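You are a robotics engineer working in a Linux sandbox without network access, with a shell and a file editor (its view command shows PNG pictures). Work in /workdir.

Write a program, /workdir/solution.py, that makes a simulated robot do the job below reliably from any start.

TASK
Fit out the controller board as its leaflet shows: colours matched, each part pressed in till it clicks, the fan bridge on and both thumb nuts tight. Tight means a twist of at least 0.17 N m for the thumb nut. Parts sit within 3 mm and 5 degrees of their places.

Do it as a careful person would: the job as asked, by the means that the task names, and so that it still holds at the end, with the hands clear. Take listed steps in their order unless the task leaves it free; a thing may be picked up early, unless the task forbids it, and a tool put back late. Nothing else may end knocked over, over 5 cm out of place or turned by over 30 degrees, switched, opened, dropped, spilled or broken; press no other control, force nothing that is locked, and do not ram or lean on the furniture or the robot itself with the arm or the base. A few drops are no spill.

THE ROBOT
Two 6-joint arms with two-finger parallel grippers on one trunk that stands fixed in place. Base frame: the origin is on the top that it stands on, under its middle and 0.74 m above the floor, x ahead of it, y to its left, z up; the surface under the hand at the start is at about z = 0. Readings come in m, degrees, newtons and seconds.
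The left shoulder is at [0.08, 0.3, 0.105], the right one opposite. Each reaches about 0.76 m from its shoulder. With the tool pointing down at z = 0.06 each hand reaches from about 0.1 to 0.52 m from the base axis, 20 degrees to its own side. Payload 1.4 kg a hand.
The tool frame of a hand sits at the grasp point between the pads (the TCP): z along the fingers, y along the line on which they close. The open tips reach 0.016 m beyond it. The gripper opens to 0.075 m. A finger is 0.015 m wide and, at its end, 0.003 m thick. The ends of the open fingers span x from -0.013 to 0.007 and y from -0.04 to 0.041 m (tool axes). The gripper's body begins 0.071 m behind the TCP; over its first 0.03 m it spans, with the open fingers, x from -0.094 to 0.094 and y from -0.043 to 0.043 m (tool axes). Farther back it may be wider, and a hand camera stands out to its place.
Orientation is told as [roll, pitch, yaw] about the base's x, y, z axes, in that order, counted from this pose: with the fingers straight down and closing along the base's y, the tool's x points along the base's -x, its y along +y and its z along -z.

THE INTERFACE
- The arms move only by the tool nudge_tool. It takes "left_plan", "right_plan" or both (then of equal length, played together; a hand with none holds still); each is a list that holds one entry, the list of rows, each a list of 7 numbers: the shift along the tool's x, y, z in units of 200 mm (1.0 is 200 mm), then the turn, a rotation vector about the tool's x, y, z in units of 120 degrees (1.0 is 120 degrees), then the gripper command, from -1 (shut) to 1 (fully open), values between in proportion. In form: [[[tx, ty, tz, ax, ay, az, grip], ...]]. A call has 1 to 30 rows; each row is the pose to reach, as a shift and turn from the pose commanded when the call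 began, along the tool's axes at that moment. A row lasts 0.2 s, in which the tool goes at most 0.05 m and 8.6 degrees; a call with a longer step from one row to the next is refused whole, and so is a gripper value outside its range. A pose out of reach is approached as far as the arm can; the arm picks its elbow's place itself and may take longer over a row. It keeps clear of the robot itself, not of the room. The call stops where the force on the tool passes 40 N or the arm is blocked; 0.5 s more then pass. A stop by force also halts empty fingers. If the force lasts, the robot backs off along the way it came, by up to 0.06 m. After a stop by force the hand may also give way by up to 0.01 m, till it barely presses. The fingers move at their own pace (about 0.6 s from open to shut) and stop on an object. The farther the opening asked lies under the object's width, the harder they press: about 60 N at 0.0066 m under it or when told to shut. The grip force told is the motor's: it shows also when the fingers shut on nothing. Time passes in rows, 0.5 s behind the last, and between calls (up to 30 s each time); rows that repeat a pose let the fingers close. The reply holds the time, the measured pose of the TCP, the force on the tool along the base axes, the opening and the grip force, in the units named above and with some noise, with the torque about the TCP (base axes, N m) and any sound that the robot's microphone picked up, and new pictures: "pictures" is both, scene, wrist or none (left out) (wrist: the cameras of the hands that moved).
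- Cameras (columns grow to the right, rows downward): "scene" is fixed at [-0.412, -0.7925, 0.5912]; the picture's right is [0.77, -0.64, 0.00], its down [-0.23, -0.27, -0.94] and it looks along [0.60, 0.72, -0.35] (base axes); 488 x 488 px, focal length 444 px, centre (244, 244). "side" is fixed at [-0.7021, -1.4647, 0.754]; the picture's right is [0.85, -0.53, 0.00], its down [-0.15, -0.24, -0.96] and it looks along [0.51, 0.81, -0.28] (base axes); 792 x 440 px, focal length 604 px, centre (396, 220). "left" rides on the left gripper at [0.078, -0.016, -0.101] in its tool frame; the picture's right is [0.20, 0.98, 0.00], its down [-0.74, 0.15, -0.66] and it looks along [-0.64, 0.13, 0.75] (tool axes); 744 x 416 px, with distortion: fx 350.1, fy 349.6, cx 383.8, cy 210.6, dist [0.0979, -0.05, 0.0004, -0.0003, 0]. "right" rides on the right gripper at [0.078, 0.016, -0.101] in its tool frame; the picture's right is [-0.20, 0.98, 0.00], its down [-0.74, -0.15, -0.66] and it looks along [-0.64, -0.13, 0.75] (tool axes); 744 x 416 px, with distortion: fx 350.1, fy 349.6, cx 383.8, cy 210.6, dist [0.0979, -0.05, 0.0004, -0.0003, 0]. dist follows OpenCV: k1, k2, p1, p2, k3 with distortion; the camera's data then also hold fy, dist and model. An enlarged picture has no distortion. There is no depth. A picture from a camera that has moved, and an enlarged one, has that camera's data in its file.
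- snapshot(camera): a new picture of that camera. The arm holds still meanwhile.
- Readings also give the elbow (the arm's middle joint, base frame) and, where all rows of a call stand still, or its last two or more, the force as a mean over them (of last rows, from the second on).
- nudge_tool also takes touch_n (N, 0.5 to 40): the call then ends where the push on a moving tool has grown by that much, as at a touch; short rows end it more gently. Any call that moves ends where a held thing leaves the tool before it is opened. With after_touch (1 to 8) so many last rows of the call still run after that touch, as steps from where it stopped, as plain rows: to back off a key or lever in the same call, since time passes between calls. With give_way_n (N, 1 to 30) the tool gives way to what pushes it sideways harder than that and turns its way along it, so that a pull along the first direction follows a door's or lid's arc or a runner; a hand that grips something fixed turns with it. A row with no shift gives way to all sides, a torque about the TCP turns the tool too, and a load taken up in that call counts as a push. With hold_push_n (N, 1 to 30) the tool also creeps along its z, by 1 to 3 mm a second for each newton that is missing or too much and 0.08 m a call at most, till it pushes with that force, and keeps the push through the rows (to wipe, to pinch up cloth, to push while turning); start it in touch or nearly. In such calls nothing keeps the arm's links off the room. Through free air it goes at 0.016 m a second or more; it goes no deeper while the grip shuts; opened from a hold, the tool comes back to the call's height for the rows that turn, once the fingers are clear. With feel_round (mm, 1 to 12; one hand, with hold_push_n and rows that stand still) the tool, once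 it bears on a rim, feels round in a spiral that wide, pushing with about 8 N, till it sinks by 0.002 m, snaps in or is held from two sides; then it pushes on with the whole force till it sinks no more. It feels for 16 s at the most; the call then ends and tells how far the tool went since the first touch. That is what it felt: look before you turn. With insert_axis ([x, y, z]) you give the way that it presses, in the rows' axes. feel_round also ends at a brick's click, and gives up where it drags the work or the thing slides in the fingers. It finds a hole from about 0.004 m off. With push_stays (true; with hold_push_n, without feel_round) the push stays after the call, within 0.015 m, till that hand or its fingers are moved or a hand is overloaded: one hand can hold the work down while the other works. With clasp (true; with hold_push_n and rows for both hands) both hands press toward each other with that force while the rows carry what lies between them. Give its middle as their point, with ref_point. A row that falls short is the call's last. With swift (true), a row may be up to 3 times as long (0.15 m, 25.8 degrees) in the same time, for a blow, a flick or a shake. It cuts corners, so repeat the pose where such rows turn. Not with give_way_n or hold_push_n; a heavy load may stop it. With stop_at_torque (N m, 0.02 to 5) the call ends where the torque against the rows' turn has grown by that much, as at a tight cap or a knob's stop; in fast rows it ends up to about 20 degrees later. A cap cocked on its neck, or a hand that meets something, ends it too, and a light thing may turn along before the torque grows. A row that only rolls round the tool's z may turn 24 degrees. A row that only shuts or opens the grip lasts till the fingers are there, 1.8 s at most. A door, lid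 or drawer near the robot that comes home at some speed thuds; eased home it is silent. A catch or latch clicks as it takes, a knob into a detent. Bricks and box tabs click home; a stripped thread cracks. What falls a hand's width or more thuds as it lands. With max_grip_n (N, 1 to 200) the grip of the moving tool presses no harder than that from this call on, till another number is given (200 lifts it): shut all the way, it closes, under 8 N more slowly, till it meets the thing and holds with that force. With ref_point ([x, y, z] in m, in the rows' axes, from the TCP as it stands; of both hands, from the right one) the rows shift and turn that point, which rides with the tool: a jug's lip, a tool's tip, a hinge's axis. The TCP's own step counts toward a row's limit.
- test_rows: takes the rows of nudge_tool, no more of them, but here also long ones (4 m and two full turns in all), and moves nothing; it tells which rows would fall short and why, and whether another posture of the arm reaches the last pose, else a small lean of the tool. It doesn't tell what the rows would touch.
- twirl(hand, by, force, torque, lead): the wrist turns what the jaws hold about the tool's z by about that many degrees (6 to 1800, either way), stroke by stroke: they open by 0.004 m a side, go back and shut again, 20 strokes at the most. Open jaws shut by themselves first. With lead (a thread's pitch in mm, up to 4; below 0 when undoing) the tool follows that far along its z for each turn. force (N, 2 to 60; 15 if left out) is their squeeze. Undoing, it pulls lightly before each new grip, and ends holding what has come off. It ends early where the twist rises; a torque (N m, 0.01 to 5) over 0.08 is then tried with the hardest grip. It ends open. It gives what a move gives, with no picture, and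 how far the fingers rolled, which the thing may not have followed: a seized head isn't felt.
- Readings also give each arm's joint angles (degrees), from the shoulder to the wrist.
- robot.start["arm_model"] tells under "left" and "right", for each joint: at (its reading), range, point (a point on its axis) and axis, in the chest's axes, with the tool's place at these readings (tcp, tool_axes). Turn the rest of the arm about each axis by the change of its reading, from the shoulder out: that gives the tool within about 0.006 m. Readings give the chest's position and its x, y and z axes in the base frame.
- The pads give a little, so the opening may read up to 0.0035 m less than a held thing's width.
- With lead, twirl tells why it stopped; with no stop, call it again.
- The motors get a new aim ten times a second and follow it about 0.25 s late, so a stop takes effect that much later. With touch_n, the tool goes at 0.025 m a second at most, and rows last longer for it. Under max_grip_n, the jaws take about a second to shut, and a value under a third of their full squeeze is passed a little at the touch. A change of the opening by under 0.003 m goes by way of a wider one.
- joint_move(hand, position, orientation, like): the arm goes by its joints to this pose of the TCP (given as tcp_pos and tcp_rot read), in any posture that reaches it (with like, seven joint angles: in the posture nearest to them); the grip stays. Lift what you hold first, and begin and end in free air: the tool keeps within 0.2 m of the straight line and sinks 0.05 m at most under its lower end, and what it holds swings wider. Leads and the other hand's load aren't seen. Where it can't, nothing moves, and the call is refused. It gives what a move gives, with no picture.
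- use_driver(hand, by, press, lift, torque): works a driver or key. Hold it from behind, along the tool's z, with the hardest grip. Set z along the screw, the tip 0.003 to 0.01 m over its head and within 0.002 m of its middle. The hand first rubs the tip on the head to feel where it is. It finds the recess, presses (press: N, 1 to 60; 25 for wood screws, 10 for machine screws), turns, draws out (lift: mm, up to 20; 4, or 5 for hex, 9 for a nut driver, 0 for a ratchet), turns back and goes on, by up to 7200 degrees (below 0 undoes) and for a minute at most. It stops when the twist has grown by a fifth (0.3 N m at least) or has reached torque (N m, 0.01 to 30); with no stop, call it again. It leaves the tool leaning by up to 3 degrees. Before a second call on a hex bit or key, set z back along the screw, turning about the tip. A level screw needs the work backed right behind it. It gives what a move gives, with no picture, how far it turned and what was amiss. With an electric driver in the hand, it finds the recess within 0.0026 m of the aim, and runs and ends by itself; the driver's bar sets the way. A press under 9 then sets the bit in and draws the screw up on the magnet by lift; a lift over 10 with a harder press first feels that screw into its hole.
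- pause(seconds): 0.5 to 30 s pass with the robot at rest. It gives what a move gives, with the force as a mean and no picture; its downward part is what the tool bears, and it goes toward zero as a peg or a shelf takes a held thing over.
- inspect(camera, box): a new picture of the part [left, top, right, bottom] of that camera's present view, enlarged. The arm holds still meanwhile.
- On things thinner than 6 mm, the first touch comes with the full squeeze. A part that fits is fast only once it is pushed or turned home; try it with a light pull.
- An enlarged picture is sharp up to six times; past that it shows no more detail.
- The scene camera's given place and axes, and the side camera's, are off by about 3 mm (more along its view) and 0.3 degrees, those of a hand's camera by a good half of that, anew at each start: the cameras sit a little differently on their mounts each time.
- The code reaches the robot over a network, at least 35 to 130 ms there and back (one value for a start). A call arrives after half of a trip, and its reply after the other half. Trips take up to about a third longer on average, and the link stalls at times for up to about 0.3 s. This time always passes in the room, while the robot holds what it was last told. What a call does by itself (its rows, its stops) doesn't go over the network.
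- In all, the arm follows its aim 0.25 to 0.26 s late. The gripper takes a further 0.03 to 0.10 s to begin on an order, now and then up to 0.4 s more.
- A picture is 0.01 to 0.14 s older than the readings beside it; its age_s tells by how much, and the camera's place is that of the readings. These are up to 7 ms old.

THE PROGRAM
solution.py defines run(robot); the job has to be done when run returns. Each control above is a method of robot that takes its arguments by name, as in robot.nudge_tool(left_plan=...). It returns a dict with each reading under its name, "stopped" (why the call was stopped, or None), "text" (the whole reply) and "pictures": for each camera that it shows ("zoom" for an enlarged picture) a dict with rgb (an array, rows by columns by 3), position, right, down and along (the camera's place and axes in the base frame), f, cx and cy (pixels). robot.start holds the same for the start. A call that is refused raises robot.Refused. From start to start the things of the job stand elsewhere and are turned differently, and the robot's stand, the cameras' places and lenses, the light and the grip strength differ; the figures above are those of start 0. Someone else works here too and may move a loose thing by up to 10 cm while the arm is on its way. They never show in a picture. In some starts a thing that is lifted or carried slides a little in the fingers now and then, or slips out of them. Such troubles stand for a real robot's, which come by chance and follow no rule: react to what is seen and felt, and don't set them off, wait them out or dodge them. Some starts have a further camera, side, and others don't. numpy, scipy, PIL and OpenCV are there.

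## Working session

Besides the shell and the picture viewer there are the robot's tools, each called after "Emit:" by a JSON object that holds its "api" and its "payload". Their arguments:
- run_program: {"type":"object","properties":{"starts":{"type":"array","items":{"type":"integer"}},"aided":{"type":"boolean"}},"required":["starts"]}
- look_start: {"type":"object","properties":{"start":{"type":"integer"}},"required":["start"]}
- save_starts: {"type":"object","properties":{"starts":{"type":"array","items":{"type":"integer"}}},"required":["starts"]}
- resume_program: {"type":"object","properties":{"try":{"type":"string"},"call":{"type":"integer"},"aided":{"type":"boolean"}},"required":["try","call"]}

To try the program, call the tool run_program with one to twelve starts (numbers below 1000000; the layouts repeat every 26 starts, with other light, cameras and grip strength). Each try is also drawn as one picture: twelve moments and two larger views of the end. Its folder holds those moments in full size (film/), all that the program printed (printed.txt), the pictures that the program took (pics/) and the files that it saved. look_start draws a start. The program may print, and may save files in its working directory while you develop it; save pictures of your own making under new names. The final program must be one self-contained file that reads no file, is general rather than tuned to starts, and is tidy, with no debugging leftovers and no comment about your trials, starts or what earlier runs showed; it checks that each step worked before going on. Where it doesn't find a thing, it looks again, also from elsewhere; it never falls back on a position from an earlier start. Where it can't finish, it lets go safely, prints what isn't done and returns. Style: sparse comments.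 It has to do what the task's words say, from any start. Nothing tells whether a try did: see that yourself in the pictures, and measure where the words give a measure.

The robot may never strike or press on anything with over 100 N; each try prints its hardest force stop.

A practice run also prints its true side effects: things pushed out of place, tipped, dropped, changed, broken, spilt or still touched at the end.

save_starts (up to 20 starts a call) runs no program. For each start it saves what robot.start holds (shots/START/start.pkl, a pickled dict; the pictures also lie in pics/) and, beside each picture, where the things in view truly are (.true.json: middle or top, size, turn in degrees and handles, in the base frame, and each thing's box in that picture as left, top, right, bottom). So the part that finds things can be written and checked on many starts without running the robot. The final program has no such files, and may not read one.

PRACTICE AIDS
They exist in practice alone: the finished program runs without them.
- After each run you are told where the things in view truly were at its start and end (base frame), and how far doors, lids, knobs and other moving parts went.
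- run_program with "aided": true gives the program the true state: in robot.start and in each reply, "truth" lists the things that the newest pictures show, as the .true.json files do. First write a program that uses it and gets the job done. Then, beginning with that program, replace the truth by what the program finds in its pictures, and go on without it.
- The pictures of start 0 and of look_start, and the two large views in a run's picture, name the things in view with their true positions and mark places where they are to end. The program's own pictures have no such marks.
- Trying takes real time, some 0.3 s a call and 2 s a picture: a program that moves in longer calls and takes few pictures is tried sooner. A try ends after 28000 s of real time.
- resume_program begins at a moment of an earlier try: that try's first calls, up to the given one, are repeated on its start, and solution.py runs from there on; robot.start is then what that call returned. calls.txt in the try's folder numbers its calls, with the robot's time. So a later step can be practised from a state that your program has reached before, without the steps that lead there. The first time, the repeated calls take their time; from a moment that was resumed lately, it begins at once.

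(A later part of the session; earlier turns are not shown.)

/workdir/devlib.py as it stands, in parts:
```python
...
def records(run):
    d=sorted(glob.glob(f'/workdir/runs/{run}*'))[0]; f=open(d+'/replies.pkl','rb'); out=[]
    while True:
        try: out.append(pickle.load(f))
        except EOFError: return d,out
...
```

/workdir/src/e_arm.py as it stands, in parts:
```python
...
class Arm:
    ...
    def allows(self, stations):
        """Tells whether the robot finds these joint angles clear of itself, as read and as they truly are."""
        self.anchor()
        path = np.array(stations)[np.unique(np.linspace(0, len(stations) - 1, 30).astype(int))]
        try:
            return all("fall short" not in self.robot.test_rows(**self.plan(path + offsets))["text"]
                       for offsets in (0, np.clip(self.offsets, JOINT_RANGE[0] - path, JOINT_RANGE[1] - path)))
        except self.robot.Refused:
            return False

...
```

```bash
cd /workdir && cat runs/021_start28/log.txt | cut -c1-220 | head -260
```

```text
[75 140s 89] calib [9, 10] rms [0.47, 0.62, 0.77, 0.18, 0.24, 0.21] stand [-2.8  0.3 -0.7] [array([-0.2,  0.2,  0.8,  1.3,  1.3,  0.2]), array([-0.3,  0.5,  0.2,  3.5,  2.4,  3.4])] [array([-0.4, -0.1,  0.1]), array([-1.
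[75 140s 150] stock [('terminal block', 0.6, 1.0), ('blue fuse', 0.58, 1.0), ('terminal block', 0.55, 1.0)] 20
[75 140s 150] CHECKPOINT 0 call 75
[79 140s 159] plan red driver module right (0, 1, -1, 0, 0) final True cost 0.3
[82 181s 163] examine 1 red driver module 0.87 0.83 [ 1.3  2.6 -0.4 -0.  -0.   0.2]
[84 186s 165] picked [-1.1 -0.7 -1.3 -0.3  0.2 -0. ] gap 0.032 w 0.033
[88 195s 171] sight 2 0.62 340 0.82 323 inhand [ 0.6 -0.3 -0.4 -0.  -0.5 -0.3] host [ 1.4 -0.1  1.   0.1  0.1 -0.2]
[89 200s 175] entered [0.5 0.8 0.4 0.1 0.  0.1] [2.4, 1.8, 2.2] False
[90 201s 176]   press 9 [-0.2  1.8 -2.2] [0.1, 0.2, 7.8] ['heard: snap']
[92 202s 177] sight 3 0.6 307 0.8 300 inhand [ 0.  -0.   0.1  0.1  0.2 -0.3] host [ 1.2  0.7  0.6  0.1  0.1 -0.2]
[92 202s 177] SEATED red driver module right 33 true-held(tool) [ 0.6  0.1 -0.6  0.3  0.3 -0.1] true-now [ 0.6  0.1 -0.7  0.3  0.1  0.2]
[95 206s 179] CHECKPOINT 1 call 95
[99 206s 180] plan blue driver module right (0, 0, -1, 0, 0) final True cost 0.3
[102 216s 185] examine 4 blue driver module 1.01 0.9 [ 1.3  0.1  0.5  0.  -0.  -0.1]
[104 222s 186] picked [-1.  -1.1 -2.7 -0.4 -0.1  0.1] gap 0.022 w 0.023
[107 228s 192] sight 5 0.79 331 0.9 801 inhand [-0.5 -0.1 -0.5 -0.   0.8 -0.5] host [ 0.4 -1.1  0.5  0.2  0.1 -0.1]
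[108 234s 195] entered [ 2.1  1.1  4.4  0.2 -0.5  0.2] [4.4, 2.1, 5.5] False
[109 235s 195]   press 9 [ 1.6 -0.8 -1.9] [-2.6, -2.7, 5.0] []
[110 236s 196]   press 19 [ 1.3 -0.5 -3.8] [-2.9, -3.1, 14.8] []
[111 237s 197]   press 25 [ 1.6 -0.7 -4.6] [1.1, 0.1, 20.6] ['heard: snap']
[113 238s 198] sight 6 0.78 322 0.89 735 inhand [ 0.4 -0.1  0.2 -0.1  0.1  0.1] host [ 0.5 -0.6 -0.4  0.1  0.1 -0. ]
[113 238s 198] SEATED blue driver module right 23 true-held(tool) [ 0.9  0.3 -0.3 -0.2  0.1  0.3] true-now [ 0.5  0.4 -0.5 -0.1 -0.   0.2]
[116 242s 200] CHECKPOINT 2 call 116
[120 242s 201] plan yellow driver module right (0, 0, -1, 0, 0) final True cost 0.3
[122 248s 203] examine 7 yellow driver module 0.93 0.91 [ 1.3  0.2 -1.  -0.1  0.1  1.4]
[124 253s 205] picked [-1.2 -0.5 -0.4 -0.4  0.3  0.2] gap 0.0219 w 0.023
[127 260s 210] sight 8 0.65 319 0.88 792 inhand [-0.6  0.2 -0.6  0.1  0.4  0.1] host [ 0.2 -1.1  0.5  0.1  0.1 -0.1]
[128 266s 212] entered [ 0.7  0.5  2.5  0.  -0.4  0. ] [-0.7, -0.6, 1.8] False
[129 267s 213]   press 9 [ 0.4  0.2 -1.4] [0.8, -0.9, 5.7] ['heard: snap']
[131 268s 215] sight 9 0.71 319 0.9 795 inhand [ 0.2 -0.  -0.   0.   0.5 -0.2] host [ 0.2 -0.3 -0.   0.1  0.1  0.1]
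[131 268s 215] SEATED yellow driver module right 23 true-held(tool) [ 0.   0.1 -0.1 -0.1  0.3 -0.3] true-now [-0.2  0.1 -0.1 -0.1 -0.2 -0.2]
[134 272s 216] CHECKPOINT 3 call 134
[138 272s 217] plan purple driver module right (0, 1, -1, -30, 0) final True cost 2.5
[141 278s 221] examine 10 purple driver module 1.01 0.89 [ 3.7  2.1  2.8 -0.6  0.1 -0.3]
[143 284s 223] picked [-1.1 -0.6 -4.8 -0.5  0.4 -0.1] gap 0.0317 w 0.033
[147 292s 229] sight 11 0.61 210 0.8 1259 inhand [-1.1 -0.1 -1.6 -0.1 -0.7  0.1] host [ 0.7  0.  -0.   0.1  0.2  0.2]
[148 298s 232] entered [ 1.8 -0.   4.3 -0.  -0.4 -0.1] [-1.5, 0.2, 3.7] False
[149 299s 233]   press 9 [-0.1 -0.7  0. ] [0.8, -0.2, 7.3] []
[150 300s 234]   press 19 [-1.3 -2.  -1.5] [-1.2, 1.5, 14.1] []
[151 301s 234]   press 25 [-2.3 -1.9 -2.6] [0.0, 1.2, 19.9] []
[152 302s 235]   press 32 [-5.7 -2.  -7.9] [-0.6, 0.1, 24.6] []
[154 303s 239]   rival 0.6 0.59
[154 303s 239] sight 12 0.6 138 0.73 916 inhand [-0.1 -0.3 -0.7 -0.1 -0.5 -0. ] host [ 0.7 -0.  -0.7  0.1  0.3  0.1]
[154 303s 239]   home [-0.3  0.8  1.5  0.4  0.2  0.4]
[157 310s 244] sight 13 0.68 246 0.78 1241 inhand [ 0.4  0.   0.1  0.   0.6 -0.1] host [ 1.1  0.  -0.   0.2  0.2  0.1]
[158 316s 248] entered [ 0.8 -0.2  1.5  0.  -0.5  0. ] [-0.5, 0.5, 1.9] False
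[159 316s 249]   press 9 [ 0.1 -1.2  0.2] [-1.8, 0.5, 6.8] []
[160 318s 249]   press 19 [-1.4 -0.9 -1.4] [-0.7, -0.9, 14.9] []
[161 319s 250]   press 25 [-3.  -2.1 -3.4] [-0.9, 0.9, 22.2] []
[162 320s 251]   press 32 [-5.7 -2.6 -7.5] [1.7, 0.7, 26.8] []
[164 321s 254]   rival 0.59 0.62
[164 321s 254] sight 14 0.59 134 0.73 871 inhand [-0.1  0.1 -0.4  0.  -0.4  0. ] host [ 0.7 -0.2 -0.9  0.1  0.2  0.2]
[164 321s 254]   home [ 0.1  0.5  1.7  0.8 -0.1 -0.3]
[167 327s 259] sight 15 0.68 238 0.77 1235 inhand [ 0.3 -0.2 -0.  -0.1  0.5  0.1] host [1.2 0.4 0.1 0.1 0.2 0.1]
[168 333s 262] entered [ 0.8 -0.2  1.4  0.1 -0.4  0. ] [0.9, 0.7, 1.0] False
[169 334s 263]   press 9 [ 0.2 -1.3  0.6] [0.8, 0.1, 7.9] []
[170 335s 264]   press 19 [-0.7 -1.9 -1.4] [2.0, 0.3, 18.6] []
[171 336s 265]   press 25 [-3.4 -3.5 -3.7] [-0.7, 0.9, 21.4] []
[172 337s 265]   press 32 [-5.2 -3.9 -7.7] [0.2, 1.3, 26.1] []
[174 338s 267] sight 16 0.62 133 0.72 896 inhand [ 0.  -0.  -0.1 -0.  -0.3 -0. ] host [ 0.8  0.3 -1.1  0.1  0.2  0.2]
[174 338s 267]   home [ 0.2  0.3  1.9  0.6 -0.3 -0.4]
[177 343s 271] sight 17 0.66 234 0.78 1261 inhand [-0.1  0.1  0.2  0.   0.5  0.1] host [ 1.3 -0.  -0.   0.2  0.2  0.1]
[178 349s 275] entered [-0.   0.1  1.7 -0.2 -0.   0.1] [2.6, -0.2, 2.8] False
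[179 350s 275]   press 9 [-0.6 -0.7  0.5] [1.3, -0.5, 6.3] []
[180 351s 276]   press 19 [-2.1 -0.6 -1.2] [2.3, -0.8, 15.3] []
[181 352s 277]   press 25 [-3.1 -2.  -2.9] [-0.3, 0.2, 21.0] []
[182 353s 278]   press 32 [-6.1 -2.5 -7.6] [0.9, 1.4, 26.3] []
[184 354s 281]   rival 0.58 0.6
[184 354s 281] sight 18 0.58 121 0.72 883 inhand [-0.2  0.2 -0.2  0.1 -0.6 -0. ] host [ 1.  -0.4 -0.8  0.1  0.3  0.1]
[184 354s 281]   home [ 0.1  0.4  1.7  0.4 -0.  -0.1]
[185 357s 283] TROUBLE purple driver module Failed('it does not go in')
[189 370s 291] sight 19 0.77 340 0.18 16 inhand [ 0.2  0.3  0.4  0.   0.2 -0.1] host [-1.2 -0.8  0.7 -0.  -0.  -0.1]
[195 377s 295]   refused right (0, 1, 1, 0, 0) 0.3
[199 377s 296] plan purple driver module right (0, 1, -1, 0, 0) final True cost 0.3
[201 382s 299] examine 20 purple driver module 0.94 0.83 [-0.7  0.3 -0.3  0.  -0.   0.5]
[203 388s 300] picked [-0.7 -0.5  0.8  0.1 -0.   0.1] gap 0.0319 w 0.033
[207 399s 308] sight 21 0.77 380 0.85 793 inhand [ 0.2 -0.4 -0.3 -0.2 -0.1  0. ] host [ 1.4 -0.9  0.2  0.   0.2 -0.1]
[208 404s 311] entered [ 1.6  0.3  4.7  0.1 -0.5 -0.2] [2.0, 1.3, 4.1] False
[209 406s 312]   press 9 [ 0.2  1.5 -1.7] [-1.0, 0.1, 4.6] ['heard: snap']
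[211 406s 313] sight 22 0.72 322 0.84 638 inhand [-0.2 -0.   0.4 -0.   0.6  0.1] host [ 1.5 -0.  -0.2 -0.   0.3 -0.1]
[211 406s 313] SEATED purple driver module right 33 true-held(tool) [ 0.5  0.2 -0.6  0.1  0.4 -0.2] true-now [ 0.7  0.3 -1.   0.1 -0.1 -0.3]
[214 410s 316] CHECKPOINT 4 call 214
[220 419s 320] plan red heat sink left (0, 0, 1, -10, 0) final True cost 0.3
[223 425s 323] examine 23 red heat sink 1.01 0.94 [-0.7 -0.7  0.1  0.   0.   0.3]
[225 430s 325] picked [ 0.4 -0.7 -0.1 -0.  -0.2  0. ] gap 0.013 w 0.014
[228 436s 329] sight 24 0.83 321 0.86 445 inhand [-0.5 -0.1 -0.2 -0.1 -0.2  0.2] host [-0.1  0.3  0.5  0.1 -0.1 -0. ]
[229 442s 332] entered [ 0.7 -0.2 -0.8  0.  -0.3 -0. ] [2.6, -3.2, 3.0] True
[231 443s 334] sight 25 0.83 308 0.86 484 inhand [ 0.2  0.1  0.   0.   0.1 -0. ] host [-0.5  0.   0.   0.1 -0.1 -0.1]
[231 443s 334] SEATED red heat sink left 14 true-held(tool) [ 0.7 -0.1 -0.7  0.1  0.4  0. ] true-now [ 0.6 -0.2 -0.7  0.1  0.3  0. ]
[234 447s 335] CHECKPOINT 5 call 234
[240 453s 339] plan blue heat sink right (0, 0, 1, 10, 0) final True cost 0.7
[243 461s 342] examine 26 blue heat sink 1.01 0.91 [ 0.1 -0.4  0.4  0.  -0.  -1. ]
[245 466s 344] picked [-1.4 -1.2 -1.8 -0.4  0.3  0. ] gap 0.0131 w 0.014
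[248 473s 350] sight 27 0.81 323 0.91 821 inhand [-0.1  0.3 -0.7 -0.   0.6  0.1] host [-0.8 -1.   1.4  0.1  0.2 -0.1]
[249 479s 353] entered [ 0.5  0.3  0.3 -0.  -0.2  0.1] [3.1, 1.9, 1.9] False
[250 480s 354]   press 9 [ 3.  -0.3 -3.6] [4.5, 1.7, 8.4] ['heard: snap']
[252 481s 355] sight 28 0.75 280 0.9 751 inhand [ 0.6 -0.2 -0.7 -0.1  0.2  0.1] host [ 0.3 -1.4  0.5  0.1  0.2 -0.1]
[252 481s 355] SEATED blue heat sink right 14 true-held(tool) [ 1.3  0.1 -1.6 -0.1  0.4  0.1] true-now [ 0.7  0.2 -0.9  0.1  0.3 -0. ]
[255 485s 358] CHECKPOINT 6 call 255
[259 485s 359] plan yellow heat sink right (0, 1, 1, -10, 0) final True cost 0.3
[261 490s 361] examine 29 yellow heat sink 0.99 0.94 [ 4.1  1.1 -0.6  0.  -0.  -0.3]
[263 495s 363] picked [-2.  -1.2 -1.9 -0.4  0.5  0.2] gap 0.013 w 0.014
[267 504s 370] sight 30 0.61 157 0.82 480 inhand [-0.8 -0.4 -0.6 -0.1 -0.6  0. ] host [1.1 0.3 0.2 0.1 0.1 0.1]
[268 510s 373] entered [ 0.6  0.4  2.1  0.1 -0.3  0.1] [0.4, 0.7, 1.8] False
[269 511s 374]   press 9 [ 0.1  1.3 -1.9] [0.0, 1.1, 5.4] ['heard: snap']
[271 512s 377]   rival 0.48 0.54
[271 512s 378] sight 31 0.48 130 0.82 455 inhand [ 0.2 -0.4 -0.2 -0.1 -0.5 -0. ] host [ 1.5  0.  -0.3  0.1  0.1 -0. ]
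[271 512s 378] SEATED yellow heat sink right 14 true-held(tool) [ 1.5 -0.2 -1.1  0.   0.3  0.3] true-now [ 1.4  0.2 -0.9  0.1  0.8  0.3]
[274 518s 381] CHECKPOINT 7 call 274
[278 518s 382] plan purple heat sink right (0, 0, 1, 0, 0) final True cost 0.1
[281 526s 386] examine 32 purple heat sink 1.0 0.85 [-0.5 -0.1 -0.3  0.1  0.  -2.8]
[283 531s 388] picked [-0.7 -1.5 -0.7 -0.3 -0.  -0. ] gap 0.0131 w 0.014
[286 537s 392] sight 33 0.6 265 0.81 465 inhand [-1.2 -0.1 -0.4 -0.1  0.1  0. ] host [ 0.1 -1.1  0.4  0.1  0.1 -0.1]
[287 542s 395] entered [ 0.6  0.2  1.2 -0.1 -0.2  0. ] [1.0, -0.1, 0.8] False
[288 544s 396]   press 9 [ 1.1  0.  -1.1] [-0.7, -0.6, 6.5] ['heard: snap']
[290 544s 399]   rival 0.59 0.68
[290 544s 399] sight 34 0.59 246 0.78 433 inhand [ 0.2 -0.2  0.1 -0.1 -0.4 -0.1] host [-0.3 -0.8 -0.1  0.   0.1  0.1]
[290 544s 399] SEATED purple heat sink right 14 true-held(tool) [ 0.7  0.1  0.  -0.3  0.2 -0. ] true-now [ 0.5  0.2 -0.1 -0.2  0.6  0. ]
[293 550s 402] CHECKPOINT 8 call 293
[295 553s 404] examine 35 terminal block 1.03 0.95 [  -1.5   -1.3   -0.5    0.     0.  -179.9]
[296 553s 405]   refused right (0, 0, -1, 10, 0) 0.1
[297 553s 405]   refused right (0, 0, -1, 10, 0) 0.5
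[298 553s 405]   refused right (0, 0, -1, 0, 0) 0.6
[303 560s 408]   refused left (0, 0, 1, 30, 0) 0.7
[305 562s 409]   refused right (0, 0, -1, 0, 0) 0.9
[306 562s 409]   refused right (0, 0, -1, 20, 0) 1.0
[310 564s 410]   refused left (0, 0, 1, 30, 0) 1.1
[314 565s 412]   refused right (0, 0, 1, 30, 0) 1.1
[317 565s 412]   refused right (0, 0, 1, 20, 0) 1.1
[321 568s 413]   refused left (0, 0, 1, 20, 0) 1.2
[323 569s 414]   refused right (0, 0, -1, 20, 0) 1.3
[326 569s 415]   refused right (0, 0, 1, 30, 0) 1.4
[326 569s 415] TROUBLE terminal block Failed('there is no way to grasp it')
[329 575s 418] examine 36 terminal block 1.04 0.96 [ 0.2  1.  -0.   0.   0.   0.2]
[330 575s 419]   refused right (0, 0, -1, 10, 0) 0.1
[331 575s 419]   refused right (0, 0, -1, 10, 0) 0.5
[332 575s 420]   refused right (0, 0, -1, 0, 0) 0.7
[337 582s 423]   refused left (0, 0, 1, 30, 0) 0.7
[339 584s 424]   refused right (0, 0, -1, 0, 0) 0.9
[340 584s 424]   refused right (0, 0, -1, 20, 0) 1.0
[344 586s 425]   refused left (0, 0, 1, 30, 0) 1.0
[348 587s 427]   refused right (0, 0, 1, 30, 0) 1.1
[351 587s 427]   refused right (0, 0, 1, 20, 0) 1.1
[355 590s 429]   refused left (0, 0, 1, 20, 0) 1.1
[357 591s 429]   refused right (0, 0, -1, 20, 0) 1.3
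[360 591s 430]   refused right (0, 0, 1, 30, 0) 1.4
[360 591s 430] TROUBLE terminal block Failed('there is no way to grasp it')
[363 597s 433] examine 37 terminal block 1.04 0.97 [ 0.3 -0.2 -0.   0.  -0.   0.1]
[364 597s 434]   refused right (0, 0, -1, 10, 0) 0.1
[365 597s 435]   refused right (0, 0, -1, 10, 0) 0.5
[366 597s 435]   refused right (0, 0, -1, 0, 0) 0.7
[371 604s 438]   refused left (0, 0, 1, 30, 0) 0.7
[373 606s 439]   refused right (0, 0, -1, 0, 0) 1.0
[374 606s 439]   refused right (0, 0, -1, 20, 0) 1.0
[378 607s 440]   refused left (0, 0, 1, 30, 0) 1.1
[382 609s 442]   refused right (0, 0, 1, 30, 0) 1.1
[385 609s 442]   refused right (0, 0, 1, 20, 0) 1.1
[389 611s 444]   refused left (0, 0, 1, 20, 0) 1.2
[391 613s 445]   refused right (0, 0, -1, 20, 0) 1.3
[394 613s 445]   refused right (0, 0, 1, 30, 0) 1.4
[394 613s 445] TROUBLE terminal block Failed('there is no way to grasp it')
[397 619s 449] examine 38 terminal block 1.02 0.96 [-0.3  0.4  0.  -0.   0.  -0.1]
[398 619s 450]   refused right (0, 0, -1, 10, 0) 0.1
[399 619s 451]   refused right (0, 0, -1, 10, 0) 0.5
[400 619s 452]   refused right (0, 0, -1, 0, 0) 0.7
[405 626s 456]   refused left (0, 0, 1, 30, 0) 0.7
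[407 628s 457]   refused right (0, 0, -1, 0, 0) 0.9
[408 628s 457]   refused right (0, 0, -1, 20, 0) 1.0
[412 629s 458]   refused left (0, 0, 1, 30, 0) 1.0
[416 631s 460]   refused right (0, 0, 1, 30, 0) 1.1
[419 631s 460]   refused right (0, 0, 1, 20, 0) 1.1
[423 633s 462]   refused left (0, 0, 1, 20, 0) 1.1
[425 635s 463]   refused right (0, 0, -1, 20, 0) 1.3
[428 635s 464]   refused right (0, 0, 1, 30, 0) 1.4
[428 635s 464] TROUBLE terminal block Failed('there is no way to grasp it')
[431 641s 467] examine 39 terminal block 1.03 0.95 [-0.1 -0.2 -0.   0.   0.   0. ]
[432 641s 468]   refused right (0, 0, -1, 10, 0) 0.1
[433 641s 469]   refused right (0, 0, -1, 10, 0) 0.5
[434 641s 469]   refused right (0, 0, -1, 0, 0) 0.7
[439 648s 472]   refused left (0, 0, 1, 30, 0) 0.7
[441 650s 473]   refused right (0, 0, -1, 0, 0) 0.9
[442 650s 474]   refused right (0, 0, -1, 20, 0) 1.0
[446 651s 475]   refused left (0, 0, 1, 30, 0) 1.0
[450 653s 476]   refused right (0, 0, 1, 30, 0) 1.1
[453 653s 477]   refused right (0, 0, 1, 20, 0) 1.1
[457 655s 478]   refused left (0, 0, 1, 20, 0) 1.2
[459 657s 479]   refused right (0, 0, -1, 20, 0) 1.3
[462 657s 480]   refused right (0, 0, 1, 30, 0) 1.4
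[462 657s 480] TROUBLE terminal block Failed('there is no way to grasp it')
[465 663s 483] examine 40 terminal block 1.02 0.96 [ 0.3 -0.  -0.  -0.  -0.  -0.1]
[466 663s 484]   refused right (0, 0, -1, 10, 0) 0.1
[467 663s 484]   refused right (0, 0, -1, 10, 0) 0.5
[468 663s 485]   refused right (0, 0, -1, 0, 0) 0.7
[473 670s 488]   refused left (0, 0, 1, 30, 0) 0.7
[475 672s 489]   refused right (0, 0, -1, 0, 0) 0.9
[476 672s 489]   refused right (0, 0, -1, 20, 0) 1.0
[480 674s 490]   refused left (0, 0, 1, 30, 0) 1.0
[484 675s 492]   refused right (0, 0, 1, 30, 0) 1.1
[487 675s 492]   refused right (0, 0, 1, 20, 0) 1.1
[491 678s 493]   refused left (0, 0, 1, 20, 0) 1.2
[493 679s 494]   refused right (0, 0, -1, 20, 0) 1.3
[496 679s 495]   refused right (0, 0, 1, 30, 0) 1.4
[496 679s 495] TROUBLE terminal block Failed('there is no way to grasp it')
[499 685s 498] examine 41 terminal block 1.03 0.95 [-0.2  0.1  0.   0.   0.   0.1]
[500 685s 499]   refused right (0, 0, -1, 10, 0) 0.1
[501 685s 499]   refused right (0, 0, -1, 10, 0) 0.5
[502 685s 500]   refused right (0, 0, -1, 0, 0) 0.7
[507 692s 503]   refused left (0, 0, 1, 30, 0) 0.7
[509 694s 504]   refused right (0, 0, -1, 0, 0) 0.9
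[510 694s 504]   refused right (0, 0, -1, 20, 0) 1.0
[514 696s 505]   refused left (0, 0, 1, 30, 0) 1.0
[518 697s 507]   refused right (0, 0, 1, 30, 0) 1.1
[521 697s 507]   refused right (0, 0, 1, 20, 0) 1.1
[525 700s 509]   refused left (0, 0, 1, 20, 0) 1.1
[527 701s 510]   refused right (0, 0, -1, 20, 0) 1.3
[530 701s 510]   refused right (0, 0, 1, 30, 0) 1.4
[530 701s 510] TROUBLE terminal block Failed('there is no way to grasp it')
[533 707s 514] examine 42 terminal block 1.02 0.95 [ 0.2 -0.1 -0.   0.   0.  -0.1]
[534 707s 514]   refused right (0, 0, -1, 10, 0) 0.1
[535 707s 515]   refused right (0, 0, -1, 10, 0) 0.5
[536 707s 515]   refused right (0, 0, -1, 0, 0) 0.7
[541 714s 518]   refused left (0, 0, 1, 30, 0) 0.7
[543 716s 519]   refused right (0, 0, -1, 0, 0) 0.9
[544 716s 519]   refused right (0, 0, -1, 20, 0) 1.0
[548 717s 521]   refused left (0, 0, 1, 30, 0) 1.0
[552 719s 522]   refused right (0, 0, 1, 30, 0) 1.1
[555 719s 523]   refused right (0, 0, 1, 20, 0) 1.1
[559 722s 524]   refused left (0, 0, 1, 20, 0) 1.1
[561 723s 525]   refused right (0, 0, -1, 20, 0) 1.3
[564 723s 525]   refused right (0, 0, 1, 30, 0) 1.4
[564 723s 525] TROUBLE terminal block Failed('there is no way to grasp it')
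[567 730s 529] examine 43 terminal block 1.02 0.96 [-0.1  0.   0.  -0.  -0.   0.1]
[568 730s 530]   refused right (0, 0, -1, 10, 0) 0.1
[569 730s 530]   refused right (0, 0, -1, 10, 0) 0.5
[570 730s 531]   refused right (0, 0, -1, 0, 0) 0.7
[575 736s 534]   refused left (0, 0, 1, 30, 0) 0.7
[577 738s 536]   refused right (0, 0, -1, 0, 0) 1.0
[578 738s 536]   refused right (0, 0, -1, 20, 0) 1.0
[582 740s 538]   refused left (0, 0, 1, 30, 0) 1.0
[586 742s 539]   refused right (0, 0, 1, 30, 0) 1.1
[589 742s 540]   refused right (0, 0, 1, 20, 0) 1.1
[593 744s 542]   refused left (0, 0, 1, 20, 0) 1.1
[595 746s 543]   refused right (0, 0, -1, 20, 0) 1.3
[598 746s 544]   refused right (0, 0, 1, 30, 0) 1.4
[598 746s 544] TROUBLE terminal block Failed('there is no way to grasp it')
[601 752s 548] examine 44 terminal block 1.04 0.96 [-0.   0.1  0.  -0.  -0.  -0.1]
[602 752s 549]   refused right (0, 0, -1, 10, 0) 0.1
[603 752s 550]   refused right (0, 0, -1, 10, 0) 0.5
[604 752s 551]   refused right (0, 0, -1, 0, 0) 0.7
[609 758s 555]   refused left (0, 0, 1, 30, 0) 0.7
[611 760s 556]   refused right (0, 0, -1, 0, 0) 0.9
[612 760s 556]   refused right (0, 0, -1, 20, 0) 1.0
[616 762s 557]   refused left (0, 0, 1, 30, 0) 1.0
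[620 764s 559]   refused right (0, 0, 1, 30, 0) 1.1
[623 764s 560]   refused right (0, 0, 1, 20, 0) 1.1
[627 766s 561]   refused left (0, 0, 1, 20, 0) 1.1
[629 768s 562]   refused right (0, 0, -1, 20, 0) 1.3
[632 768s 563]   refused right (0, 0, 1, 30, 0) 1.4
[632 768s 563] TROUBLE terminal block Failed('there is no way to grasp it')
[632 768s 563] NOT FITTED there is no way to grasp it
```

```bash
cd /workdir && sed -n '/CHECKPOINT 12/,$p' runs/021_start28/log.txt | cut -c1-170; cat > q2.py <<'E'
import sys
from devlib import *
d,L=records(sys.argv[1]); a,b=map(int,sys.argv[2:4])
for n,name,kw,o in L:
    if a<=n<=b and name=='test_rows': print(n,len(list(kw.values())[0][0]),o['text'][:330].replace('\n',' | '))
E
python q2.py 021 294 326; python q2.py 021 193 197
```

```text
[1328 1266s 891] CHECKPOINT 12 call 1328
[1333 1273s 896]   refused left (0, 0, 1, 10, 0) 2.2
[1336 1273s 897]   refused left (0, 0, 1, 10, 0) 2.3
[1336 1273s 897] TROUBLE relay Failed('there is no way to grasp it')
[1339 1278s 900] examine 69 relay 1.0 0.85 [-0.2  0.2 -0.2 -0.  -0.  90.6]
[1343 1278s 901] plan relay left (0, 0, -1, -10, 0) final True cost 0.6
[1345 1286s 905] examine 70 relay 1.02 0.95 [-0.2 -1.3 -0.4 -0.   0.   0.7]
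[1347 1291s 907] picked [-0.7 -0.2 -0.6 -0.   0.   0. ] gap 0.0248 w 0.026
[1351 1300s 913] sight 71 0.81 184 0.89 1346 inhand [ 0.1  0.2 -0.1 -0.   1.2  0.1] host [ 0.7  0.5  0.3  0.  -0.2  0.1]
[1352 1306s 917] entered [ 0.3 -0.3  4.2 -0.2 -0.3 -0. ] [0.6, 0.5, 2.4] False
[1353 1307s 917]   press 9 [-0.3 -0.4  2.2] [1.6, -2.4, 9.0] []
[1354 1308s 918]   press 19 [-0.7  0.4 -1.4] [0.7, -0.8, 16.0] []
[1355 1309s 918]   press 25 [-1.6  0.3 -5.4] [-0.5, 3.1, 20.9] ['heard: snap']
[1357 1310s 920] sight 72 0.77 125 0.9 1137 inhand [-0.  -0.1  0.1 -0.1  0.5  0. ] host [-0.7 -0.2 -0.3  0.  -0.1 -0.1]
[1357 1310s 920] SEATED relay left 26 true-held(tool) [ 0.8 -0.3 -1.5  0.1  0.2  0. ] true-now [ 0.8 -0.2 -1.5  0.1 -0.3 -0. ]
[1360 1314s 922] CHECKPOINT 13 call 1360
[1364 1314s 923] plan processor module left (0, 0, -1, 0, 0) final True cost 0.6
[1366 1320s 926] examine 73 processor module 0.92 0.82 [-0.3  0.5  1.   0.  -0.   0.5]
[1368 1325s 928] picked [-1.1  0.3 -0.9  0.   0.2 -0.1] gap 0.0508 w 0.052
[1371 1332s 933] sight 74 0.78 318 0.83 842 inhand [ 0.  -0.2 -0.8 -0.1 -0.1 -0. ] host [-0.2  0.5  0.3  0.1 -0.1  0. ]
[1372 1338s 937] entered [-0.4 -0.3  1.4 -0.1 -0.1  0.1] [2.1, -2.7, 2.6] False
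[1373 1339s 938]   press 9 [ 0.   0.1 -0.9] [3.2, -2.9, 9.5] ['heard: snap']
[1375 1340s 939] sight 75 0.74 245 0.84 663 inhand [-0.   0.3 -0.3  0.1  0.1  0.2] host [-0.9  0.5  0.1  0.1 -0.1 -0.1]
[1375 1340s 939] SEATED processor module left 52 true-held(tool) [-0.1  0.4  0.3 -0.1  0.3  0.1] true-now [-0.1  0.1  0.6 -0.2  0.1 -0. ]
[1378 1344s 942] CHECKPOINT 14 call 1378
[1384 1350s 945] plan red fuse right (0, 1, 1, 0, 0) final True cost 0.1
[1387 1358s 949] examine 76 red fuse 0.89 0.74 [ 0.3  2.4 -2.3  2.6 -0.9 -3.5]
[1389 1363s 951] picked [-0.7  0.2  0.2 -0.1  0.2  0.3] gap 0.0279 w 0.029
[1392 1370s 958]   rival 0.43 0.66
[1392 1370s 958] sight 77 0.66 108 0.86 1091 inhand [-4.3 -0.1  7.2 -0.1  6.7  0. ] host [ 1.2 -0.1 -0.  -0.1  0.1 -0.1]
[1393 1376s 961] entered [-0.2  0.7  2.5  0.1 -0.2 -0.1] [0.3, 0.6, 2.7] False
[1394 1377s 962]   press 9 [-8.5 -1.3 -7.3] [0.1, -0.6, 1.7] []
[1395 1378s 963]   press 19 [-10.7  -1.8 -10.3] [0.6, 1.2, 8.4] []
[1396 1379s 963]   press 25 [-10.7  -2.1 -11.3] [0.9, 0.2, 14.4] []
[1397 1380s 964]   press 32 [-10.8  -2.6 -12.1] [0.7, 0.2, 21.1] []
[1399 1381s 966]   rival 0.48 0.69
[1399 1381s 966] sight 78 0.69 96 0.84 825 inhand [ 1.6 -0.2 -3.6 -0.1 -5.9  0.2] host [ 1.1  0.1 -0.8 -0.1  0.2 -0.2]
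[1399 1381s 966]   home [-9.  -5.9 -5.2  5.   2.2 -0.5]
[1401 1383s 968] sight 79 0.64 88 0.84 865 inhand [ 0.2 -0.1 -0.2 -0.1  0.6  0.1] host [ 1.2  0.  -0.5 -0.1  0.2 -0.2]
[1401 1383s 968] SEATED red fuse right 29 true-held(tool) [-6.7 -8.5 -4.8  2.1  5.1 -0.6] true-now [-6.9 -8.4 -4.6  2.2  4.6 -0.7]
[1404 1387s 970] CHECKPOINT 15 call 1404
[1406 1389s 972] examine 80 blue fuse 0.86 0.6 [-1.2 -2.1 -0.2  0.   0.   2.7]
[1410 1389s 973] plan blue fuse right (0, 0, 1, 0, 0) final True cost 0.1
[1412 1394s 975] examine 81 blue fuse 0.92 0.73 [ 0.5  2.1 -1.6  0.4 -0.  -0.1]
[1414 1398s 977] picked [-1.4  0.4 -0.5 -0.1  0.3  0.3] gap 0.0076 w 0.009
[1417 1406s 983] sight 82 0.7 79 0.77 804 inhand [ 0.2 -0.3 -0.2 -0.2  1.3 -0.4] host [-0.4 -1.4 -0.1  0.1  0.1  0. ]
[1418 1412s 986] entered [ 1.2  0.8  4.5  0.1 -0.7 -0. ] [0.2, 0.6, 3.2] False
[1419 1413s 987]   press 9 [1.5 0.4 3.1] [1.4, -1.1, 7.2] []
[1420 1414s 987]   press 19 [ 1.5  0.3 -2.8] [0.4, 0.7, 12.8] ['heard: snap']
[1422 1415s 989] sight 83 0.73 66 0.78 726 inhand [ 0.1  0.3  0.3  0.2  0.1 -0. ] host [-0.4 -0.3 -0.5  0.1  0.1  0.2]
[1422 1415s 989] SEATED blue fuse right 9 true-held(tool) [ 1.   0.4 -0.7 -0.1  1.  -0.1] true-now [ 1.   0.1 -1.1 -0.3  0.9 -0.1]
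[1425 1419s 991] CHECKPOINT 16 call 1425
[1429 1419s 992] plan yellow fuse right (0, 0, 1, 0, 0) final True cost 0.1
[1431 1425s 995] examine 84 yellow fuse 0.92 0.77 [-0.9 -0.4 -0.8 -0.  -0.  -0.7]
[1433 1430s 998] picked [-1.5 -0.3 -0.4 -0.3  0.2  0. ] gap 0.0078 w 0.009
[1436 1436s 1003]   rival 0.49 0.75
[1436 1436s 1004] sight 85 0.75 94 0.81 748 inhand [ 0.2  0.2  0.4 -0.   2.   0. ] host [-0.5 -1.  -0.   0.1  0.  -0. ]
[1437 1443s 1007] entered [ 0.6  0.3  4.8 -0.1 -0.4 -0. ] [0.5, 1.2, 4.3] False
[1438 1444s 1008]   press 9 [ 0.7 -0.1  3.3] [0.6, 1.4, 7.7] []
[1439 1445s 1009]   press 19 [ 0.6 -0.7 -2. ] [-1.7, -0.6, 12.4] ['heard: snap']
[1441 1446s 1011] sight 86 0.77 92 0.84 621 inhand [-0.3 -0.2 -0.2 -0.1 -0.8 -0.2] host [-0.3 -0.8 -0.6  0.   0.1  0.1]
[1441 1446s 1011] SEATED yellow fuse right 9 true-held(tool) [ 0.3 -0.  -0.3 -0.3  0.3 -0.1] true-now [ 0.6  0.2 -0.1 -0.2  1.   0.1]
[1444 1450s 1013] CHECKPOINT 17 call 1444
[1448 1450s 1015] plan fan bridge right (0, 1, 1, 0, 0) final True cost 0.1
[1451 1458s 1018] examine 87 fan bridge 0.94 0.94 [ 1.5 -0.1  0.4  0.2 -0.  -0.3]
[1453 1463s 1020] picked [-1.5 -0.3 -0.3 -0.2  0.2 -0.1] gap 0.0392 w 0.0397
[1456 1469s 1025] sight 88 0.86 379 0.66 820 inhand [-0.2 -0.3 -0.7  0.  -0.5 -0. ] host [ 1.  -0.9  0.9 -0.1 -0.  -0.1]
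[1457 1475s 1028] entered [-0.4 -0.1  7.8 -0.4 -0.2 -0.2] [4.2, 4.6, 7.3] False
[1459 1476s 1030] sight 89 0.87 384 0.66 829 inhand [0.2 0.  0.1 0.1 0.5 0.1] host [ 0.8 -0.1  0.6 -0.1 -0.   0. ]
[1459 1476s 1030]   home [-0.8 -0.2  8.1 -0.9 -0.3 -0.3]
[1462 1481s 1034] sight 90 0.88 391 0.66 823 inhand [ 0.   0.  -0.   0.1  0.1  0.1] host [ 1.  -0.6  0.9 -0.1 -0.  -0.1]
[1463 1486s 1037] entered [-0.5  0.6 -0.3  0.  -0.1 -0. ] [0.3, -0.6, 0.5] False
[1465 1487s 1038] sight 91 0.88 372 0.65 791 inhand [ 0.1 -0.2 -0.   0.   0.  -0. ] host [ 0.3  0.5  0.7 -0.1 -0.   0.1]
[1465 1487s 1038]   home [-0.3  0.1 -1.2  0.1 -0.1 -0.1]
[1468 1492s 1040] CHECKPOINT 18 call 1468
[1470 1492s 1042]   refused right (0, 0, 1, 0, 0) 1.4
[1474 1492s 1042] plan thumb nut right (0, 0, -1, 0, 0) final True cost 1.4
[1476 1498s 1044] examine 92 thumb nut 0.76 0.9 [ 2.7  0.5 -1.4 -0.  -0.4 -0.3]
[1478 1503s 1047] picked [-1.5  0.4 -1.2 -0.1  0.3  0.2] gap 0.0236 w 0.0245
[1481 1509s 1053]   rival 0.44 0.53
[1481 1509s 1053] sight 93 0.44 48 0.68 160 inhand [ 0.  -0.5 -0.5 -0.1 -0.9 -0. ] host [ 0.3  0.9  1.   0.2 -0.  -0.2]
[1482 1515s 1057] entered [ 0.2  0.3  1.6  0.1 -0.1  0.1] [2.9, 4.5, 3.6] False
[1485 1522s 1063]   pull 30 1.5083
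[1494 1541s 1076]   stroke 30 False 0.06 [-4.1  1.  -4.6]
[1503 1563s 1089]   stroke 30 False 0.09 [-4.4  1.8 -4.2]
[1512 1586s 1101]   stroke 30 False 0.07 [-4.1  1.5 -4.5]
[1521 1608s 1113]   stroke 30 False 0.05 [-4.   1.2 -4.4]
[1530 1631s 1126]   stroke 30 False 0.07 [-4.   1.1 -5.1]
[1539 1654s 1138]   stroke 30 False 0.01 [-3.7  1.5 -4.7]
[1548 1675s 1151]   stroke 30 False 0.05 [-3.4  0.5 -4.6]
[1557 1698s 1166]   stroke 30 False 0.13 [-4.2  1.5 -5.2]
[1566 1721s 1182]   stroke 30 False 0.13 [-3.5 -0.3 -5. ]
[1573 1735s 1190]   stroke 30 True -0.07 [ 0.9 -1.4 -4.4]
[1579 1742s 1195]   twist 0.28 0.07
[1580 1744s 1196]   twist 0.37 0.07
[1581 1745s 1197]   twist 0.39 0.07
[1584 1749s 1200] CHECKPOINT 19 call 1584
[1585 1749s 1201]   refused right (0, 0, 1, 0, 0) 0.5
[1586 1749s 1201]   refused right (0, 0, -1, 0, 0) 0.5
[1587 1749s 1201]   refused right (0, 1, 1, 0, 0) 0.5
[1588 1749s 1202]   refused right (0, 1, -1, 0, 0) 0.5
[1589 1749s 1202]   refused right (0, 0, 1, 0, 0) 1.1
[1590 1749s 1203]   refused right (0, 0, -1, 0, 0) 1.1
[1591 1749s 1203]   refused right (0, 1, 1, 0, 0) 1.1
[1592 1749s 1203]   refused right (0, 1, -1, 0, 0) 1.1
[1592 1749s 1203] TROUBLE thumb nut Failed('there is no way to grasp it')
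[1594 1754s 1205] examine 94 thumb nut 0.8 0.95 [ 1.1  0.5  0.3  0.   0.  -7.1]
[1595 1754s 1206]   refused right (0, 0, 1, 0, 0) 0.5
[1599 1754s 1207] plan thumb nut right (0, 0, -1, 0, 0) final True cost 0.5
[1601 1758s 1209] examine 95 thumb nut 0.8 0.95 [ 0.2 -0.1  0.   0.  -0.  -0. ]
[1603 1764s 1211] picked [-1.   0.6 -2.6  0.   0.3 -0. ] gap 0.0234 w 0.0245
[1606 1770s 1216] sight 96 0.71 77 0.64 395 inhand [-0.7 -0.1 -0.5 -0.   0.2 -0. ] host [ 0.7 -0.1 -0.1 -0.1 -0.2 -0.2]
[1607 1775s 1219] entered [ 1.3  1.4 -0.   0.4 -0.3  0.3] [2.1, 0.6, 2.8] False
[1610 1784s 1225]   pull 23 1.1857
[1618 1805s 1237]   stroke 30 False 0.05 [-0.2  5.4 -1.9]
[1625 1825s 1247]   stroke 30 False 0.05 [-0.1  4.7 -1.9]
[1632 1846s 1259]   stroke 30 False 0.01 [-0.3  5.1 -1.4]
[1639 1866s 1272]   stroke 30 False 0.06 [-0.2  5.  -1.4]
[1646 1887s 1283]   stroke 30 False 0.05 [-0.3  4.1 -2.2]
[1653 1909s 1296]   stroke 30 False 0.05 [-0.3  5.  -2.2]
[1660 1930s 1311]   stroke 30 False 0.03 [-0.7  4.4 -2.2]
[1667 1952s 1325]   stroke 30 False 0.06 [-0.2  4.5 -1.6]
[1674 1975s 1341]   stroke 30 False 0.13 [-0.7  3.6 -1.5]
[1680 1990s 1349]   stroke 30 True -0.12 [ 0.7  4.  -2.2]
[1686 1998s 1356]   twist 0.29 0.05
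[1687 1999s 1358]   twist 0.4 0.05
[1690 2003s 1362] CHECKPOINT 20 call 1690
[1692 2013s 1366] END
296 30 right hand would fall short: row 27, 28, 29, 30 (row 27: joint 6 at its end (1 is at the shoulder); short by 0.014 m and 108.0 degrees; another posture of the arm reaches the last pose)
297 30 right hand would fall short: row 27, 28, 29, 30 (row 27: joint 6 at its end (1 is at the shoulder); short by 0.014 m and 107.0 degrees; another posture of the arm reaches the last pose)
298 30 right hand would fall short: row 26, 27, 28, 29, 30 (row 26: joint 4 at its end (1 is at the shoulder); short by 0.034 m and 276.0 degrees; another posture of the arm reaches the last pose)
301 24 every row is in reach
302 24 every row is in reach
303 26 left hand would fall short: row 20, 21, 22, 23, 24, 25, 26 (row 20: joint 6 at its end (1 is at the shoulder); short by 0.014 m and 136.0 degrees; another posture of the arm reaches the last pose)
305 29 right hand would fall short: row 21, 22, 23, 24, 25, 26, 27, 28, 29 (row 21: joint 6 at its end (1 is at the shoulder); short by 0.008 m and 143.0 degrees; another posture of the arm reaches the last pose)
306 30 right hand would fall short: row 22, 23, 24, 25, 26, 27, 28, 29, 30 (row 22: joint 6 at its end (1 is at the shoulder); short by 0.008 m and 147.0 degrees; another posture of the arm reaches the last pose)
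308 24 every row is in reach
309 24 every row is in reach
310 26 left hand would fall short: row 20, 21, 22, 23, 24, 25, 26 (row 20: joint 6 at its end (1 is at the shoulder); short by 0.014 m and 136.0 degrees; another posture of the arm reaches the last pose)
312 22 every row is in reach
313 22 every row is in reach
314 25 right hand would fall short: row 19, 20, 21, 22, 23, 24, 25 (row 19: joint 6 at its end (1 is at the shoulder); short by 0.013 m and 131.0 degrees; another posture of the arm reaches the last pose)
315 22 every row is in reach
316 22 every row is in reach
317 25 right hand would fall short: row 19, 20, 21, 22, 23, 24, 25 (row 19: joint 6 at its end (1 is at the shoulder); short by 0.012 m and 131.0 degrees; another posture of the arm reaches the last pose)
319 25 every row is in reach
320 25 every row is in reach
321 25 left hand would fall short: row 20, 21, 22, 23, 24, 25 (row 20: joint 6 at its end (1 is at the shoulder); short by 0.014 m and 133.0 degrees; another posture of the arm reaches the last pose)
323 30 right hand would fall short: row 22, 23, 24, 25, 26, 27, 28, 29, 30 (row 22: joint 6 at its end (1 is at the shoulder); short by 0.008 m and 147.0 degrees; another posture of the arm reaches the last pose)
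324 22 every row is in reach
325 22 every row is in reach
326 25 right hand would fall short: row 19, 20, 21, 22, 23, 24, 25 (row 19: joint 6 at its end (1 is at the shoulder); short by 0.013 m and 131.0 degrees; another posture of the arm reaches the last pose)
195 30 right hand would fall short: row 29, 30 (row 29: joint 6 at its end (1 is at the shoulder); short by 0.003 m and 162.0 degrees; another posture of the arm reaches the last pose)
196 8 every row is in reach
197 8 every row is in reach
```

```bash
cd /workdir && cat mont.py; python - <<'E'
import cv2,glob,numpy as np
F=[glob.glob(f'/workdir/runs/021_start28/fit{n:03d}*')[0] for n in (76,77,78,85)]
I=[cv2.resize(cv2.imread(f),(800,450)) for f in F]
cv2.imwrite('/workdir/v/a.png',np.vstack([np.hstack(I[:2]),np.hstack(I[2:])]))
E
cat > m.py <<'E'
import cv2,glob,numpy as np,sys
run=sys.argv[1]; N=sys.argv[2:]
F=[glob.glob(f'/workdir/runs/{run}*/fit{int(n):03d}*')[0] if n.isdigit() else glob.glob(f'/workdir/runs/{run}*/{n}')[0] for n in N]
c=1 if len(F)==1 else 2 if len(F)<=6 else 3; w=min(1500//c,1000); h=w*9//16
I=[cv2.resize(cv2.imread(f),(w,h),interpolation=cv2.INTER_AREA) for f in F]; I+=[I[0]*0]*(-len(I)%c)
cv2.imwrite('/workdir/v/a.png',np.vstack([np.hstack(I[i:i+c]) for i in range(0,len(I),c)]))
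E
```

```text
import sys,glob,cv2,numpy as np
def mont(files,cols=3,scale=1.0,crop=None,flip=True,out='/workdir/v/a.png'):
    L=[]
    for f in files:
        a=cv2.imread(f) if isinstance(f,str) else f
        if flip: a=a[::-1,::-1]
        if crop: a=a[:, (a.shape[1]-crop)//2:(a.shape[1]+crop)//2]
        a=cv2.resize(a,None,fx=scale,fy=scale,interpolation=cv2.INTER_AREA)
        if isinstance(f,str): cv2.putText(a,f.split('/')[-1][:-4],(3,14),0,0.45,(255,255,255),1)
        L.append(a)
    h=max(l.shape[0] for l in L); w=max(l.shape[1] for l in L)
    L=[np.pad(l,((0,h-l.shape[0]),(0,w-l.shape[1]),(0,0))) for l in L]
    L+=[L[0]*0]*(-len(L)%cols)
    cv2.imwrite(out,np.vstack([np.hstack(L[i:i+cols]) for i in range(0,len(L),cols)]))
```

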